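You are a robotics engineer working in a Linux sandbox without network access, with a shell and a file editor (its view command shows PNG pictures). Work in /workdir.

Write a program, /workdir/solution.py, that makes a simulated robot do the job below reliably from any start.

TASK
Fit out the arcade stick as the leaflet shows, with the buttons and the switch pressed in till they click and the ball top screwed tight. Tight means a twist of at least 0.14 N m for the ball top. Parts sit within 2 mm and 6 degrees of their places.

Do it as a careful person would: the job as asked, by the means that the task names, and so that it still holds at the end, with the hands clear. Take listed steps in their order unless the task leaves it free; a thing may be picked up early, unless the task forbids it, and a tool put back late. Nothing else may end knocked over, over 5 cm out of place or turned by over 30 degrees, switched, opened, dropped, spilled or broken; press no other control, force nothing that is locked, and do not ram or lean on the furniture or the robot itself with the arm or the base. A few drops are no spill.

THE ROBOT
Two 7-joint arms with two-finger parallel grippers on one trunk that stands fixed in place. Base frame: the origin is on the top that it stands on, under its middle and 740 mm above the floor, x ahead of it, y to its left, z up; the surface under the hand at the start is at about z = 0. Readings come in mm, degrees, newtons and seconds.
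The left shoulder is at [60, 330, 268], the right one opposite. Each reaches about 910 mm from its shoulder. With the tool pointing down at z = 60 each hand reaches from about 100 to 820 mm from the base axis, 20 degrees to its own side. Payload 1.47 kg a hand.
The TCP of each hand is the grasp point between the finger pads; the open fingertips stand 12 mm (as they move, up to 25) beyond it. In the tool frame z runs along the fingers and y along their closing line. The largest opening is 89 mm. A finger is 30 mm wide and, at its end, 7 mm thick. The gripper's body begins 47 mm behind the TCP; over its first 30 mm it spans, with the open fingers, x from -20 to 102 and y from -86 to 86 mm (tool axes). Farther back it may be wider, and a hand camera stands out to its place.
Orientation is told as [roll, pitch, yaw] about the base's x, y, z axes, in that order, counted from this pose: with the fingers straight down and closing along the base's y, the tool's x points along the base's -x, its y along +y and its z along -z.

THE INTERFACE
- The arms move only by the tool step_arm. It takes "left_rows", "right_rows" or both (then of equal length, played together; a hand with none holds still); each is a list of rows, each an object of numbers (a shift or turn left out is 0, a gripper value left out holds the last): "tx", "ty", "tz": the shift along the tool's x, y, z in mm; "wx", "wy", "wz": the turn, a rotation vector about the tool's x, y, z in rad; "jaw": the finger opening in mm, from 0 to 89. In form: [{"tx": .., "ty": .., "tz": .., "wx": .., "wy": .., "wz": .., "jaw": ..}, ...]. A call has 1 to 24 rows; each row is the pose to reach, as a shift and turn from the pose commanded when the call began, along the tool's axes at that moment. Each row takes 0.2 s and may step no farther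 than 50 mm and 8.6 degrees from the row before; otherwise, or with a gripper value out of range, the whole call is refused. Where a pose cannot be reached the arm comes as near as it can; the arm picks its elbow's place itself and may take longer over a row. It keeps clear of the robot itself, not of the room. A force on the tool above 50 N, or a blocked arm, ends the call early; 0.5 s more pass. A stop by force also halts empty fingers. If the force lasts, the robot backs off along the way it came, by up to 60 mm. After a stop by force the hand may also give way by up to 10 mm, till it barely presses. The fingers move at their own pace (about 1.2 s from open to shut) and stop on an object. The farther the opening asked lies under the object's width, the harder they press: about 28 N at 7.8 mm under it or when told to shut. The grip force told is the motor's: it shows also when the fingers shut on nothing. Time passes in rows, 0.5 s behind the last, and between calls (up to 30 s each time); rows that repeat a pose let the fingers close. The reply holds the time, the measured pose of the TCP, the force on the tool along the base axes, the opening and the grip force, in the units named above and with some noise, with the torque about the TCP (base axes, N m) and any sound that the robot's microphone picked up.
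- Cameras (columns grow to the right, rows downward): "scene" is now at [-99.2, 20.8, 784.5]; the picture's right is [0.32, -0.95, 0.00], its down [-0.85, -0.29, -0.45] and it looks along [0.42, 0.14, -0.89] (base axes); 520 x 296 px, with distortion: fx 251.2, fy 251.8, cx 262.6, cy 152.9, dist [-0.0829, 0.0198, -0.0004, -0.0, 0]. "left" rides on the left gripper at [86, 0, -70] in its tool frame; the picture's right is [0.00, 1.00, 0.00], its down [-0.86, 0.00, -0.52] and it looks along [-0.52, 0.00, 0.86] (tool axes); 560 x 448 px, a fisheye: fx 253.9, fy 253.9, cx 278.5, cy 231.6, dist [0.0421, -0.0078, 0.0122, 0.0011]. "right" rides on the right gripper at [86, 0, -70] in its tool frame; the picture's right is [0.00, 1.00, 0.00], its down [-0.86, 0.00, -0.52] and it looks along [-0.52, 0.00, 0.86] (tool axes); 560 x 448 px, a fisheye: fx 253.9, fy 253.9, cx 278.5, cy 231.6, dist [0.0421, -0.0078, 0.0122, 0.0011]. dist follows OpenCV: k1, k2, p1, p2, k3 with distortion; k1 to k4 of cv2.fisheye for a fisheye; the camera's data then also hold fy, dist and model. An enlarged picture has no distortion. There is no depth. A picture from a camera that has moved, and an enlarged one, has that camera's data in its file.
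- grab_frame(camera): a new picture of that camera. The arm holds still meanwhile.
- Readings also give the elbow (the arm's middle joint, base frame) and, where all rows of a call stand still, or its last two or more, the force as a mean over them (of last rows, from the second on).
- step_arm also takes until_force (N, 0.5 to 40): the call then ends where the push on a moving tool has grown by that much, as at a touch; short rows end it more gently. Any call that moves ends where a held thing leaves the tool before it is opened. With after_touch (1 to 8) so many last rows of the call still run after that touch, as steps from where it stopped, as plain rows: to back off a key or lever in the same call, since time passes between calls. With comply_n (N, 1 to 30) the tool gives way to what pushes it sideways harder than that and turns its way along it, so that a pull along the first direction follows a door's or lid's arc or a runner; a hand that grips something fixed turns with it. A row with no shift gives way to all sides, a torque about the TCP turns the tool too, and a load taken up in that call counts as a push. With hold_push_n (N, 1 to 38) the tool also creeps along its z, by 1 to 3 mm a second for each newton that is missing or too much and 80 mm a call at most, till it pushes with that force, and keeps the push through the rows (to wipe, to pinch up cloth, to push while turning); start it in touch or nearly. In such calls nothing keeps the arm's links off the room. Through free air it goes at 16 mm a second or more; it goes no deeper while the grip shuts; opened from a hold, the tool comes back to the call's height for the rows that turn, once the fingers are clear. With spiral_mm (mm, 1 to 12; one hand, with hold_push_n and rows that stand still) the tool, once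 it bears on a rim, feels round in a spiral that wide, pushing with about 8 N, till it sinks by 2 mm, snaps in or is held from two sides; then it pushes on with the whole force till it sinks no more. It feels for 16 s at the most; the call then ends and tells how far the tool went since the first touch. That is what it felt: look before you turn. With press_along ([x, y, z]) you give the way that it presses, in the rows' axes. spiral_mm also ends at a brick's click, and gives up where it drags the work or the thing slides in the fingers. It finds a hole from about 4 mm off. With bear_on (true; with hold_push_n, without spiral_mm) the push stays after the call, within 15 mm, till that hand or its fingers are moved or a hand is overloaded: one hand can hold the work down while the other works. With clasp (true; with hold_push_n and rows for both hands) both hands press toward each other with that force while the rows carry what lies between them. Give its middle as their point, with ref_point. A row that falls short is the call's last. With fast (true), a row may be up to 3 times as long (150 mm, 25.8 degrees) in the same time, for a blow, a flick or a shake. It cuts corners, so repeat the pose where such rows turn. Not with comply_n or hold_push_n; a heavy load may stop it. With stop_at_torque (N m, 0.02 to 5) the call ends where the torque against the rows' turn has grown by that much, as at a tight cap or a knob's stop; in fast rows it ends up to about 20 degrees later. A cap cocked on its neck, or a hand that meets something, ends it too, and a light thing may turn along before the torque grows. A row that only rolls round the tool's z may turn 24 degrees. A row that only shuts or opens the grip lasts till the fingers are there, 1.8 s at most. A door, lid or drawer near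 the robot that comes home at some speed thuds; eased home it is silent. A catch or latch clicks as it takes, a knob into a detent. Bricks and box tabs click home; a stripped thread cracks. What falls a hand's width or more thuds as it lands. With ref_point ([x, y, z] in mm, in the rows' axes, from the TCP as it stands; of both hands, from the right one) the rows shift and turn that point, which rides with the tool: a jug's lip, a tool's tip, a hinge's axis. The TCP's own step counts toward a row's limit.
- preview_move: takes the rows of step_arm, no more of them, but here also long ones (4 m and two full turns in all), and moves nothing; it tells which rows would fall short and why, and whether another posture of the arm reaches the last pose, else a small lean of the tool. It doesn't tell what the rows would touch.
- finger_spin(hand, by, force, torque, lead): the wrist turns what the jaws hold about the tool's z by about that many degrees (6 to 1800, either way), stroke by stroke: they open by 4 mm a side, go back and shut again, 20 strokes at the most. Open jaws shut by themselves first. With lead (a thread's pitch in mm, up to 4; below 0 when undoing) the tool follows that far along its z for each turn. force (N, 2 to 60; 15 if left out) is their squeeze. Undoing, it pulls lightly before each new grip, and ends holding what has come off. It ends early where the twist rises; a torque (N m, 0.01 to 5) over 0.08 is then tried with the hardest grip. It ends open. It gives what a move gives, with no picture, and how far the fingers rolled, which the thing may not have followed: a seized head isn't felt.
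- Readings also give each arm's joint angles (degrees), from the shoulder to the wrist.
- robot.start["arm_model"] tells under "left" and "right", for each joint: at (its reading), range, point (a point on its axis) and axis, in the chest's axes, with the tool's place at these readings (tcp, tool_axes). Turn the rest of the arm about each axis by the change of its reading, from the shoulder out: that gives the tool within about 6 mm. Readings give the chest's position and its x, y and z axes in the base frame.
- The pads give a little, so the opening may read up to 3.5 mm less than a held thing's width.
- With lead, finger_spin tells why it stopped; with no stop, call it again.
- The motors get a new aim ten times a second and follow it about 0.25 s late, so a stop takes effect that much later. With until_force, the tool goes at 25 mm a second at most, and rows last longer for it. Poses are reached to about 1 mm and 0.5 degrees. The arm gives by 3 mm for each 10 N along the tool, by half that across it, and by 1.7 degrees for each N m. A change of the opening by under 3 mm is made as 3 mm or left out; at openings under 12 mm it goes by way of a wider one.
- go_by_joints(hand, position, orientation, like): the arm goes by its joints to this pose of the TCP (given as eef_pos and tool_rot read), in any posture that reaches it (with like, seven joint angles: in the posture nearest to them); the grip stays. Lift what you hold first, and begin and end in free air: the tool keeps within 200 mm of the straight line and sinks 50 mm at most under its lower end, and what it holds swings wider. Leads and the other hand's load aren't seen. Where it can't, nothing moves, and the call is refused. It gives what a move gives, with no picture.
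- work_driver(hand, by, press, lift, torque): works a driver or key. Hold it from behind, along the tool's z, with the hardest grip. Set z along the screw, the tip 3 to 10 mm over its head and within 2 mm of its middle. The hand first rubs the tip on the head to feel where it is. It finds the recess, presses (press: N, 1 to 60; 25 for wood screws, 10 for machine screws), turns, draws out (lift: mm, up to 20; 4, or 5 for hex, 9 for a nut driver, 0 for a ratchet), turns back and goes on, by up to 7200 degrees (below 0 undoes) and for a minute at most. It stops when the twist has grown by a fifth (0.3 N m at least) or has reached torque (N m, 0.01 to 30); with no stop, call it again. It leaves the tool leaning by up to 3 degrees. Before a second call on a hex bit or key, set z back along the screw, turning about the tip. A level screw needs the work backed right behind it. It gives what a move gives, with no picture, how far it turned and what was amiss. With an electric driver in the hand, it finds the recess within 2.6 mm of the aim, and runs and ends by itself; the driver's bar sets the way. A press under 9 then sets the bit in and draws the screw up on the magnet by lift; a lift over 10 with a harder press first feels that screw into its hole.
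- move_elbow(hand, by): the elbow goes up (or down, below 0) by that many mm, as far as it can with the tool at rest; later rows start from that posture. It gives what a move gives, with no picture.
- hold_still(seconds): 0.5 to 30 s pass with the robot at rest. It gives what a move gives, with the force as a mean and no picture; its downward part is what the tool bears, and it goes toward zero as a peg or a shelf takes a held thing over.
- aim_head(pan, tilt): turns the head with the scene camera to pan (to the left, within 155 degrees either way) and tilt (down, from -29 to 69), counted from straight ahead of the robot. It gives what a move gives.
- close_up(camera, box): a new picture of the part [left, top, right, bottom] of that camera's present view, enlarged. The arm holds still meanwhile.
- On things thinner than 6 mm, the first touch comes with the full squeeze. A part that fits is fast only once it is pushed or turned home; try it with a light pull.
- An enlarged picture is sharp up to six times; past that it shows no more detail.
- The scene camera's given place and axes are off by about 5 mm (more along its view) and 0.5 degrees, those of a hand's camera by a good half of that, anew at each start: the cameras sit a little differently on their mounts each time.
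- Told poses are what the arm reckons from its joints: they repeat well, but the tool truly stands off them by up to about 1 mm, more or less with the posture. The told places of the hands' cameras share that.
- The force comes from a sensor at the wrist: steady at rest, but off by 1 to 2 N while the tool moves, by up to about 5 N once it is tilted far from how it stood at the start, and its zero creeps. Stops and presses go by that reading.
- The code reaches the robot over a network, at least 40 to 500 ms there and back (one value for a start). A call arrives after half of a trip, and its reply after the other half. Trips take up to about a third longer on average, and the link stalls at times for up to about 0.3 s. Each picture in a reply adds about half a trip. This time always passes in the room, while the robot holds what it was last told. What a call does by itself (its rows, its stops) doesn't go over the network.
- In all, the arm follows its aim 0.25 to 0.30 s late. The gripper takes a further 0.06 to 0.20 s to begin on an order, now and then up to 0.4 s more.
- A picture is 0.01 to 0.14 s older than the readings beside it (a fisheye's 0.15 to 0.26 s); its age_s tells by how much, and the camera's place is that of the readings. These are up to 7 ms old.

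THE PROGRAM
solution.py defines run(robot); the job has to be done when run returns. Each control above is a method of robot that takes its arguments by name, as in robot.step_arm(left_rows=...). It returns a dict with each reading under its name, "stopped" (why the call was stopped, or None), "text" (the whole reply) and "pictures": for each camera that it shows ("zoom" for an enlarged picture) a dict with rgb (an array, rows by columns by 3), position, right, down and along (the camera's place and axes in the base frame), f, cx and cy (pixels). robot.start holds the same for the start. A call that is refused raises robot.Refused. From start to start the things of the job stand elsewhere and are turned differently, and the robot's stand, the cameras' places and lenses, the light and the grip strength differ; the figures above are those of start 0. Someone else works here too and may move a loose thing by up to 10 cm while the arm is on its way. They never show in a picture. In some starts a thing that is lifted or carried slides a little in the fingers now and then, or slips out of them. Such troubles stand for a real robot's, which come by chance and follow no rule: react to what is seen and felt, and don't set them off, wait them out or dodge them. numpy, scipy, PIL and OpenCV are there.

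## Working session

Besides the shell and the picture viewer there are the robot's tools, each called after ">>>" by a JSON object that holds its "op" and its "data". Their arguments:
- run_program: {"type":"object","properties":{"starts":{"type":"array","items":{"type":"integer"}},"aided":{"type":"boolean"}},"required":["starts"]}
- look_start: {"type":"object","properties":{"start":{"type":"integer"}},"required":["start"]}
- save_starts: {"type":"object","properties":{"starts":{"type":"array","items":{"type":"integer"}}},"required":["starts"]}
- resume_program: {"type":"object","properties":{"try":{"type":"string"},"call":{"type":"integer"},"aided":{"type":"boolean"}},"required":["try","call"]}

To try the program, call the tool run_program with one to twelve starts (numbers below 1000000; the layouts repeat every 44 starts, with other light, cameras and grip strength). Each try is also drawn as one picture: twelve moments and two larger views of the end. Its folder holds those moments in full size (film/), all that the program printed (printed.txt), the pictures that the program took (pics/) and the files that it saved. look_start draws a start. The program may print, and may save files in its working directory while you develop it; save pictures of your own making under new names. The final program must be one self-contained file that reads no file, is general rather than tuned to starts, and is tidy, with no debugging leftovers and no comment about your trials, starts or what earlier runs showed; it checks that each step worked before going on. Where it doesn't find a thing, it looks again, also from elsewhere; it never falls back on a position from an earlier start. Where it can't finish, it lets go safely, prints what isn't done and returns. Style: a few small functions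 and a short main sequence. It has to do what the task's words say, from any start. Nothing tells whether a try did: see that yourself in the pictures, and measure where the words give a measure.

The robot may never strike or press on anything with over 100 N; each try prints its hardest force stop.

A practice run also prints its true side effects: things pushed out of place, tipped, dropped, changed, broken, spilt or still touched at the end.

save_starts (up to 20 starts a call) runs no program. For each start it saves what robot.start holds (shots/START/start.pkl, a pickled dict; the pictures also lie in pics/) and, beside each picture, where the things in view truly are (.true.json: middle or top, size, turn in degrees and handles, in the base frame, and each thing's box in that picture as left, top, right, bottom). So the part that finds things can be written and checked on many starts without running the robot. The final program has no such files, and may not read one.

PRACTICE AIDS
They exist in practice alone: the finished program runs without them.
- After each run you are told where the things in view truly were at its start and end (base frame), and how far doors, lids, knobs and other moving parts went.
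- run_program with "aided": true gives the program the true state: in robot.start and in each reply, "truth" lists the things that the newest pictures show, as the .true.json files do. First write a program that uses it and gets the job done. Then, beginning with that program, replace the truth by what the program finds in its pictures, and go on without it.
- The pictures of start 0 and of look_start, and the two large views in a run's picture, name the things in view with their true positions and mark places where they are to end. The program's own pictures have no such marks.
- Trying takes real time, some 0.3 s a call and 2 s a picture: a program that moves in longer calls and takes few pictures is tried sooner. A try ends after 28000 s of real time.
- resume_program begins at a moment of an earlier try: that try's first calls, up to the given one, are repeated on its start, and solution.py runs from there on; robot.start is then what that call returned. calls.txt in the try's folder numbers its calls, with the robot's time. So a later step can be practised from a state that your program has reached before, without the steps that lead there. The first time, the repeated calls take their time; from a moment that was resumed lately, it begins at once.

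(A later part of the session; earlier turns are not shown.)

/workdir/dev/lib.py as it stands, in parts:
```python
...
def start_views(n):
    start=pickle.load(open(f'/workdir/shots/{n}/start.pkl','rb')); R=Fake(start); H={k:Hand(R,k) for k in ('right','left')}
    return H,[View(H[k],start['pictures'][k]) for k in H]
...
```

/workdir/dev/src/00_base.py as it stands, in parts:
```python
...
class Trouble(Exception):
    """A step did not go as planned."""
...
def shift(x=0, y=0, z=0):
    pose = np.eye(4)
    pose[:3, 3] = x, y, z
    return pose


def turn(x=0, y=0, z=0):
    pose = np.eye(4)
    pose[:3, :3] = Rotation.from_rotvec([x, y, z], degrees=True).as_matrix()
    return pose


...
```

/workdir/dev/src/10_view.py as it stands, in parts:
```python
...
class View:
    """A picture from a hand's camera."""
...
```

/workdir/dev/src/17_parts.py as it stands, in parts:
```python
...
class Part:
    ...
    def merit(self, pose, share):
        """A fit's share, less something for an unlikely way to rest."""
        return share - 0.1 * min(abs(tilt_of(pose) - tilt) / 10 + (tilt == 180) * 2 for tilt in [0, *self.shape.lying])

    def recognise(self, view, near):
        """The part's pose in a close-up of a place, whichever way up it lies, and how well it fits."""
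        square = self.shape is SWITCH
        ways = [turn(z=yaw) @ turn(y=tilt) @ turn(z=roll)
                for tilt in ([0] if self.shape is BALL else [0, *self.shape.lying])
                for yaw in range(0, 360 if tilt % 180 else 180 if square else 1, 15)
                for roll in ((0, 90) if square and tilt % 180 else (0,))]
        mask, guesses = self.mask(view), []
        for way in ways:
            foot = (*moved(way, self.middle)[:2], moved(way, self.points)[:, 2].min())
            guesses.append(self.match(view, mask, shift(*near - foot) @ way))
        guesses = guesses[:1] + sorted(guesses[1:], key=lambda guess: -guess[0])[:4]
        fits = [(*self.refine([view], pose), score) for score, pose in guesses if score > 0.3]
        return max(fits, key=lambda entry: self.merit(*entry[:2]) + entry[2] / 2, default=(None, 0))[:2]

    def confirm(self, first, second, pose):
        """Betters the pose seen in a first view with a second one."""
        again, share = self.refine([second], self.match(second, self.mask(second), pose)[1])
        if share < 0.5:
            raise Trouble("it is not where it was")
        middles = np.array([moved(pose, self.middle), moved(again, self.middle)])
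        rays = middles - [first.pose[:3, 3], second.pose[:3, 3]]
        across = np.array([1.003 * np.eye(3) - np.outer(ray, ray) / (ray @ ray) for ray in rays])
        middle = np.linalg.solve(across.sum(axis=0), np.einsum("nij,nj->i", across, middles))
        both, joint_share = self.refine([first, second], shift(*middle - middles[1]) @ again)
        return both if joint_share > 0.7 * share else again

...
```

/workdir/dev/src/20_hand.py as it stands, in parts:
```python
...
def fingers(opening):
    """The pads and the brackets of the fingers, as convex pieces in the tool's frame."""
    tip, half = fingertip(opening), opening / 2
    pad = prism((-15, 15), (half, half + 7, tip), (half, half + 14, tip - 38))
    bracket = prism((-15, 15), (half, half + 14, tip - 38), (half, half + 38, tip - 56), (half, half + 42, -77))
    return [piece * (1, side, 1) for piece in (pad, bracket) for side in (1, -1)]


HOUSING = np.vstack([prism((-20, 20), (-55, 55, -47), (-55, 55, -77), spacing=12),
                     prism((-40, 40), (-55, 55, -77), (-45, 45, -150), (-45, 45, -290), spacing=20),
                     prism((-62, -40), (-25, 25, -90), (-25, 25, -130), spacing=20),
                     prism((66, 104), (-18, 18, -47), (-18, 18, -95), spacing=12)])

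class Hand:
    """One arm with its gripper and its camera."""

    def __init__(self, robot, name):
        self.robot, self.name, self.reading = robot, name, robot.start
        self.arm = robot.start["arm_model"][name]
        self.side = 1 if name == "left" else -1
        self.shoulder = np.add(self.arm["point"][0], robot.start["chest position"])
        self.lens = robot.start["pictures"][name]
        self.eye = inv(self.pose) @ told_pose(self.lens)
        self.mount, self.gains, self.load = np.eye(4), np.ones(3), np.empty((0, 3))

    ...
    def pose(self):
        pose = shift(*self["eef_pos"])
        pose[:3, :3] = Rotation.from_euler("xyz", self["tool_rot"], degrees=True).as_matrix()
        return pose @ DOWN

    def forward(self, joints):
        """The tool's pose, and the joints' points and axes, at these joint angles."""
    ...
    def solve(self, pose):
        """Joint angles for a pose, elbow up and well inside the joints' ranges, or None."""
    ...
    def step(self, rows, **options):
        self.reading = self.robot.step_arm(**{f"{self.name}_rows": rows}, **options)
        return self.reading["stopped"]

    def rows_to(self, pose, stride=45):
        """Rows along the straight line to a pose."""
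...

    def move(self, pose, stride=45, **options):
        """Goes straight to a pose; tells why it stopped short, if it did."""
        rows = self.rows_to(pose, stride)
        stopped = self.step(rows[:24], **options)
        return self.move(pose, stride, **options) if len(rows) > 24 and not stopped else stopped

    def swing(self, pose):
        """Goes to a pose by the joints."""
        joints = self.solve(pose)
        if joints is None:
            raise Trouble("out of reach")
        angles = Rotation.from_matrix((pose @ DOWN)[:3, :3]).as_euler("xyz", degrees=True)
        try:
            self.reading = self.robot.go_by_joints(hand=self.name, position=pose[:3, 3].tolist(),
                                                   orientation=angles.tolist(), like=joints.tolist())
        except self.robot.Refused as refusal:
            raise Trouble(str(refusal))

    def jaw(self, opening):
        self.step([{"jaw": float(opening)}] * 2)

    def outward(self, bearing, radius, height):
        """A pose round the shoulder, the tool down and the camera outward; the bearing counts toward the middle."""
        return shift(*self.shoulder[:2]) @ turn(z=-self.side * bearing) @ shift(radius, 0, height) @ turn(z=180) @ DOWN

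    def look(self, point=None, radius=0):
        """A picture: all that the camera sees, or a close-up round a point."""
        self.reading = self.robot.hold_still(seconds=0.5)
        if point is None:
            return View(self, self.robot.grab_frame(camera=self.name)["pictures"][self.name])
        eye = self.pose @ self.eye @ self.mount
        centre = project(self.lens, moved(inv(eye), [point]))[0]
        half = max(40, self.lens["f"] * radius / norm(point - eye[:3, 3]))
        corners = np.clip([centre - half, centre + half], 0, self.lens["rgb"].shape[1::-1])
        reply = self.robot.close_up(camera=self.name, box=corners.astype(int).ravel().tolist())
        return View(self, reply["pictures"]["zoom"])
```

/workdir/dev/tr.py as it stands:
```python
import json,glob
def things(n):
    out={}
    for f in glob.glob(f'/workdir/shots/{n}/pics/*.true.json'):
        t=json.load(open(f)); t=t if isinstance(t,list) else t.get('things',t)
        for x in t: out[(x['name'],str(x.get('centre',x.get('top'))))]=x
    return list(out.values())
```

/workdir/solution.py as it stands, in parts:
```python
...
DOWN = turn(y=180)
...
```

```bash
cd /workdir; python - <<'E'
s=open('dev/src/17_parts.py').read()
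s=s.replace('''        if share < 0.5:
            raise Trouble("it is not where it was")''','''        if share < 0.5 or again[:3, 2] @ pose[:3, 2] < 0.97:
            raise Trouble("it is not as it first seemed")''')
s=s.replace('''        """The part's pose in a close-up of a place, whichever way up it lies, and how well it fits."""''','''        """The part's pose in a close-up of a place, whichever way up it lies, and that pose's merit."""''')
s=s.replace('''        return max(fits, key=lambda entry: self.merit(*entry[:2]) + entry[2] / 2, default=(None, 0))[:2]''','''        fits = [(pose, self.merit(pose, share), score) for pose, share, score in fits]
        return max(fits, key=lambda entry: entry[1] + entry[2] / 2, default=(None, 0))[:2]''')
open('dev/src/17_parts.py','w').write(s)

s=open('dev/src/20_hand.py').read()
s=s.replace('''class Hand:''','''@lru_cache
def gripper(opening):
    return np.vstack([HOUSING, *fingers(opening)])


class Hand:''')
s=s.replace("self.mount, self.gains, self.load = np.eye(4), np.ones(3), np.empty((0, 3))","self.mount, self.gains, self.load, self.parked = np.eye(4), np.ones(3), np.empty((0, 3)), False")
a=s.index("    def move(self"); b=s.index("    def jaw(")
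s=s[:a]+'''    def move(self, pose, stride=45, **options):
        """Goes straight to a pose; tells whether it got there."""
        rows = self.rows_to(pose, stride)
        if self.step(rows[:24], **options):
            return False
        return self.move(pose, stride, **options) if len(rows) > 24 else norm((self.pose - pose)[:3, 3]) < 3

    def swing(self, joints, pose=None):
        """Goes by the joints to a posture, or to a pose that lies near it."""
        start = np.array(self["joint angles"])
        stops = np.linspace(start, joints, int(np.abs(joints - start)[[0, 2]].sum() / 55) + 2)[1:]
        for stop in stops:
            aim = pose if pose is not None and np.allclose(stop, joints) else self.forward(stop)[0]
            angles = Rotation.from_matrix((aim @ DOWN)[:3, :3]).as_euler("xyz", degrees=True)
            try:
                self.reading = self.robot.go_by_joints(hand=self.name, position=aim[:3, 3].tolist(),
                                                       orientation=angles.tolist(), like=stop.tolist())
            except self.robot.Refused as refusal:
                raise Trouble(str(refusal))
            if self.reading["stopped"]:
                raise Trouble(self.reading["stopped"])

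    def go(self, pose):
        """Swings to a pose in free air."""
        joints = self.solve(pose)
        if joints is None:
            raise Trouble("out of reach")
        self.parked = False
        self.swing(joints, pose)

'''+s[b:]
s=s.replace('''        if point is None:
            return View(self, self.robot.grab_frame(camera=self.name)["pictures"][self.name])
''','''        if point is None:
            view = View(self, self.robot.grab_frame(camera=self.name)["pictures"][self.name])
            view.hiding = [self.load] if len(self.load) else []
            return view
''')
open('dev/src/20_hand.py','w').write(s)
E
cat > /tmp/t1.py <<'E'
exec(open('/workdir/dev/lib.py').read())
H,V=start_views(0)
for h in H.values():
    print(h.arm['range'])
    for q in ([90,-5,-165,75,0,80,0],[90,-5,-165,95,0,100,-90],[-90,-5,0,75,0,80,0],[45,0,-135,80,0,80,-90],[80,0,-168,80,0,80,-90]):
        T,P,A=h.forward(np.array(q)); print(q,T[:3,3],T[:3,2],T[:3,0],P[3])
    for b,r,z in ((-45,400,340),(-5,430,340),(25,400,340),(80,300,340),(-90,330,500),(0,330,400),(0,330,300)):
        print(b,r,z,h.solve(h.outward(b,r,z)))
    for x in (250,300,350):
      for lean in (90,75,60):
        T=shift(x,h.side*60,380)@turn(z=90*h.side)@turn(y=lean)@DOWN; print(x,lean,T[:3,2],h.solve(T))
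E
python /tmp/t1.py; grep -n "def \|refus" dev/src/40_route.py; head -c 1500 runs/017_start4/calls.txt
```

```text
[[-175.0, 175.0], [-116.0, 118.0], [-175.0, 175.0], [-3.0, 181.0], [-175.0, 175.0], [-95.0, 178.0], [-175.0, 175.0]]
[90, -5, -165, 75, 0, 80, 0] [ 198.68 -869.23  486.79] [ 0.11 -0.33 -0.94] [ 0.23 -0.91  0.34] [  73.37 -406.01  555.51]
[90, -5, -165, 95, 0, 100, -90] [ 165.94 -731.57  315.5 ] [-0.07  0.33 -0.94] [0.97 0.26 0.02] [  73.37 -406.01  555.51]
[-90, -5, 0, 75, 0, 80, 0] [  59.8  -841.26  578.73] [-0.   -0.5  -0.87] [ 0.   -0.87  0.5 ] [  59.76 -356.7   564.52]
[45, 0, -135, 80, 0, 80, -90] [  59.84 -862.06  490.87] [-0.   -0.34 -0.94] [ 1.  0. -0.] [  59.77 -382.45  561.05]
[80, 0, -168, 80, 0, 80, -90] [  78.42 -861.73  490.87] [ 0.01 -0.34 -0.94] [ 1.    0.04 -0.  ] [  61.61 -382.41  561.05]
-45 400 340 [-45.   -15.26   0.   114.38   0.    80.89   0.01]
-5 430 340 [ -5.    -9.49   0.   108.8    0.    80.7    0.01]
25 400 340 [ 25.   -15.26   0.   114.38   0.    80.89   0.01]
80 300 340 [ 80.   -34.75   0.   129.63   0.    85.12   0.01]
-90 330 500 [-90.   -18.84   0.    89.91   0.   108.94   0.01]
0 330 400 [ -0.   -26.67   0.   114.03   0.    92.64   0.01]
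0 330 300 [ -0.   -29.21   0.   132.39   0.    76.82   0.01]
250 90 [-0.  1. -0.] [  10.98  -59.22    0.    170.92   94.09   79.8  -112.06]
250 75 [-0.    0.97 -0.26] [ 16.71 -61.05   0.   163.94  78.38  70.82 -98.7 ]
250 60 [-0.    0.87 -0.5 ] [ 24.53 -58.87   0.   156.37  60.34  65.05 -84.12]
300 90 [-0.  1. -0.] [   7.6   -42.79    0.    162.29   93.75   83.39 -119.72]
300 75 [-0.    0.97 -0.26] [  12.53  -46.67    0.    156.39   79.61   73.46 -106.53]
300 60 [-0.    0.87 -0.5 ] [ 19.31 -46.68   0.   149.67  62.65  66.94 -92.1 ]
350 90 [-0.  1. -0.] [   5.83  -29.64    0.    153.47   93.26   85.16 -123.97]
350 75 [-0.    0.97 -0.26] [  10.02  -34.22    0.    148.34   80.01   74.97 -111.46]
350 60 [-0.    0.87 -0.5 ] [ 15.89 -35.38   0.   142.29  63.82  68.15 -97.48]
[[-175.0, 175.0], [-116.0, 118.0], [-175.0, 175.0], [-3.0, 181.0], [-175.0, 175.0], [-95.0, 178.0], [-175.0, 175.0]]
[90, -5, -165, 75, 0, 80, 0] [198.54 869.39 486.76] [ 0.11  0.33 -0.94] [0.23 0.91 0.34] [ 73.35 406.17 555.45]
[90, -5, -165, 95, 0, 100, -90] [165.87 731.76 315.46] [-0.07 -0.33 -0.94] [ 0.97 -0.26  0.02] [ 73.35 406.17 555.45]
[-90, -5, 0, 75, 0, 80, 0] [ 59.78 841.43 578.59] [ 0.    0.5  -0.87] [0.   0.87 0.5 ] [ 59.81 356.92 564.44]
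[45, 0, -135, 80, 0, 80, -90] [ 59.77 862.25 490.87] [ 0.    0.34 -0.94] [1. 0. 0.] [ 59.78 382.6  560.98]
[80, 0, -168, 80, 0, 80, -90] [ 78.32 861.94 490.87] [ 0.01  0.34 -0.94] [ 1.   -0.03  0.  ] [ 61.59 382.58 560.98]
-45 400 340 [-45.   -15.26   0.   114.35  -0.    80.9    0.01]
-5 430 340 [ -5.    -9.49   0.   108.77  -0.    80.71   0.01]
25 400 340 [ 25.   -15.26   0.   114.35  -0.    80.9    0.01]
80 300 340 [ 80.01 -34.74   0.   129.61  -0.    85.13   0.01]
-90 330 500 [-89.99 -18.82   0.    89.87  -0.   108.95   0.01]
0 330 400 [  0.01 -26.66   0.   114.01  -0.    92.65   0.01]
0 330 300 [  0.01 -29.21   0.   132.38  -0.    76.83   0.01]
250 90 [-0. -1. -0.] [  10.98  -59.24    0.    170.92   94.07   79.81 -112.05]
250 75 [-0.   -0.97 -0.26] [ 16.72 -61.06   0.   163.94  78.36  70.82 -98.69]
250 60 [-0.   -0.87 -0.5 ] [ 24.55 -58.87   0.   156.35  60.32  65.04 -84.1 ]
300 90 [-0. -1. -0.] [   7.59  -42.81    0.    162.29   93.73   83.4  -119.71]
300 75 [-0.   -0.97 -0.26] [  12.54  -46.69    0.    156.39   79.59   73.46 -106.52]
300 60 [-0.   -0.87 -0.5 ] [ 19.33 -46.69   0.   149.66  62.64  66.94 -92.08]
350 90 [-0. -1. -0.] [   5.83  -29.66    0.    153.48   93.24   85.16 -123.96]
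350 75 [-0.   -0.97 -0.26] [  10.03  -34.24    0.    148.33   80.     74.98 -111.45]
350 60 [-0.   -0.87 -0.5 ] [ 15.9  -35.39   0.   142.27  63.81  68.15 -97.46]
8:def raised(pose, height):
12:def crowding(bench, points):
18:def reaches(hand, bench, pose):
25:def leg_is_clear(hand, bench, start, end):
33:def travel(hand, bench, goal):
35:    def above(pose, height):
54:def viewpoints(hands, bench, point, seen_from=()):
1 3.9 s go_by_joints
2 8.8 s go_by_joints
3 10.9 s go_by_joints
4 12.2 s hold_still
5 12.6 s grab_frame
6 15.4 s go_by_joints
7 16.7 s hold_still
8 17.1 s grab_frame
9 18.9 s go_by_joints
10 20.2 s hold_still
11 20.5 s grab_frame
12 22.5 s go_by_joints
13 23.8 s hold_still
14 24.1 s grab_frame
15 27.0 s go_by_joints
16 28.3 s hold_still
17 28.6 s grab_frame
18 30.5 s go_by_joints
19 31.8 s hold_still
20 32.1 s grab_frame
21 36.2 s go_by_joints
22 40.8 s go_by_joints
23 42.1 s hold_still
24 42.4 s grab_frame
25 45.4 s go_by_joints
26 46.7 s hold_still
27 47.0 s grab_frame
28 50.1 s go_by_joints
29 51.4 s hold_still
30 51.7 s grab_frame
31 54.7 s go_by_joints
32 56.0 s hold_still
33 56.3 s grab_frame
34 60.2 s go_by_joints
35 64.2 s go_by_joints
36 67.0 s go_by_joints
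37 68.3 s hold_still
38 68.7 s grab_frame
39 71.5 s go_by_joints
40 72.8 s hold_still
41 73.1 s grab_frame
42 75.1 s go_by_joints
43 76.5 s hold_still
44 76.8 s grab_frame
45 78.7 s go_by_joints
46 80.1 s hold_still
47 80.4 s grab_frame
48 82.4 s go_by_joints
49 83.8 s hold_still
50 84.1 s grab_frame
51 86.0 s go_by_joints
52 87.3 s hold_still
53 87.7 s grab_frame
54 90.5 s go_by_joints
55 95.0 s go_by_joints
56 96.3 s hold_still
57 96.6 s grab_frame
58 99.6 s go_by_joints
59 101.0 s hold_still
60 101.3 s grab_frame
61 104.2 s go_by_joints
62 105.6 s hold_still
63 105.9 s grab_frame
64 108.9 s go_by_joints
65 110.2 s hold_still
66 110.5 s grab_frame
67 114.4 s go_by_joints
68 118.7 s go_by_joints
69 124.4 s go_by_
```

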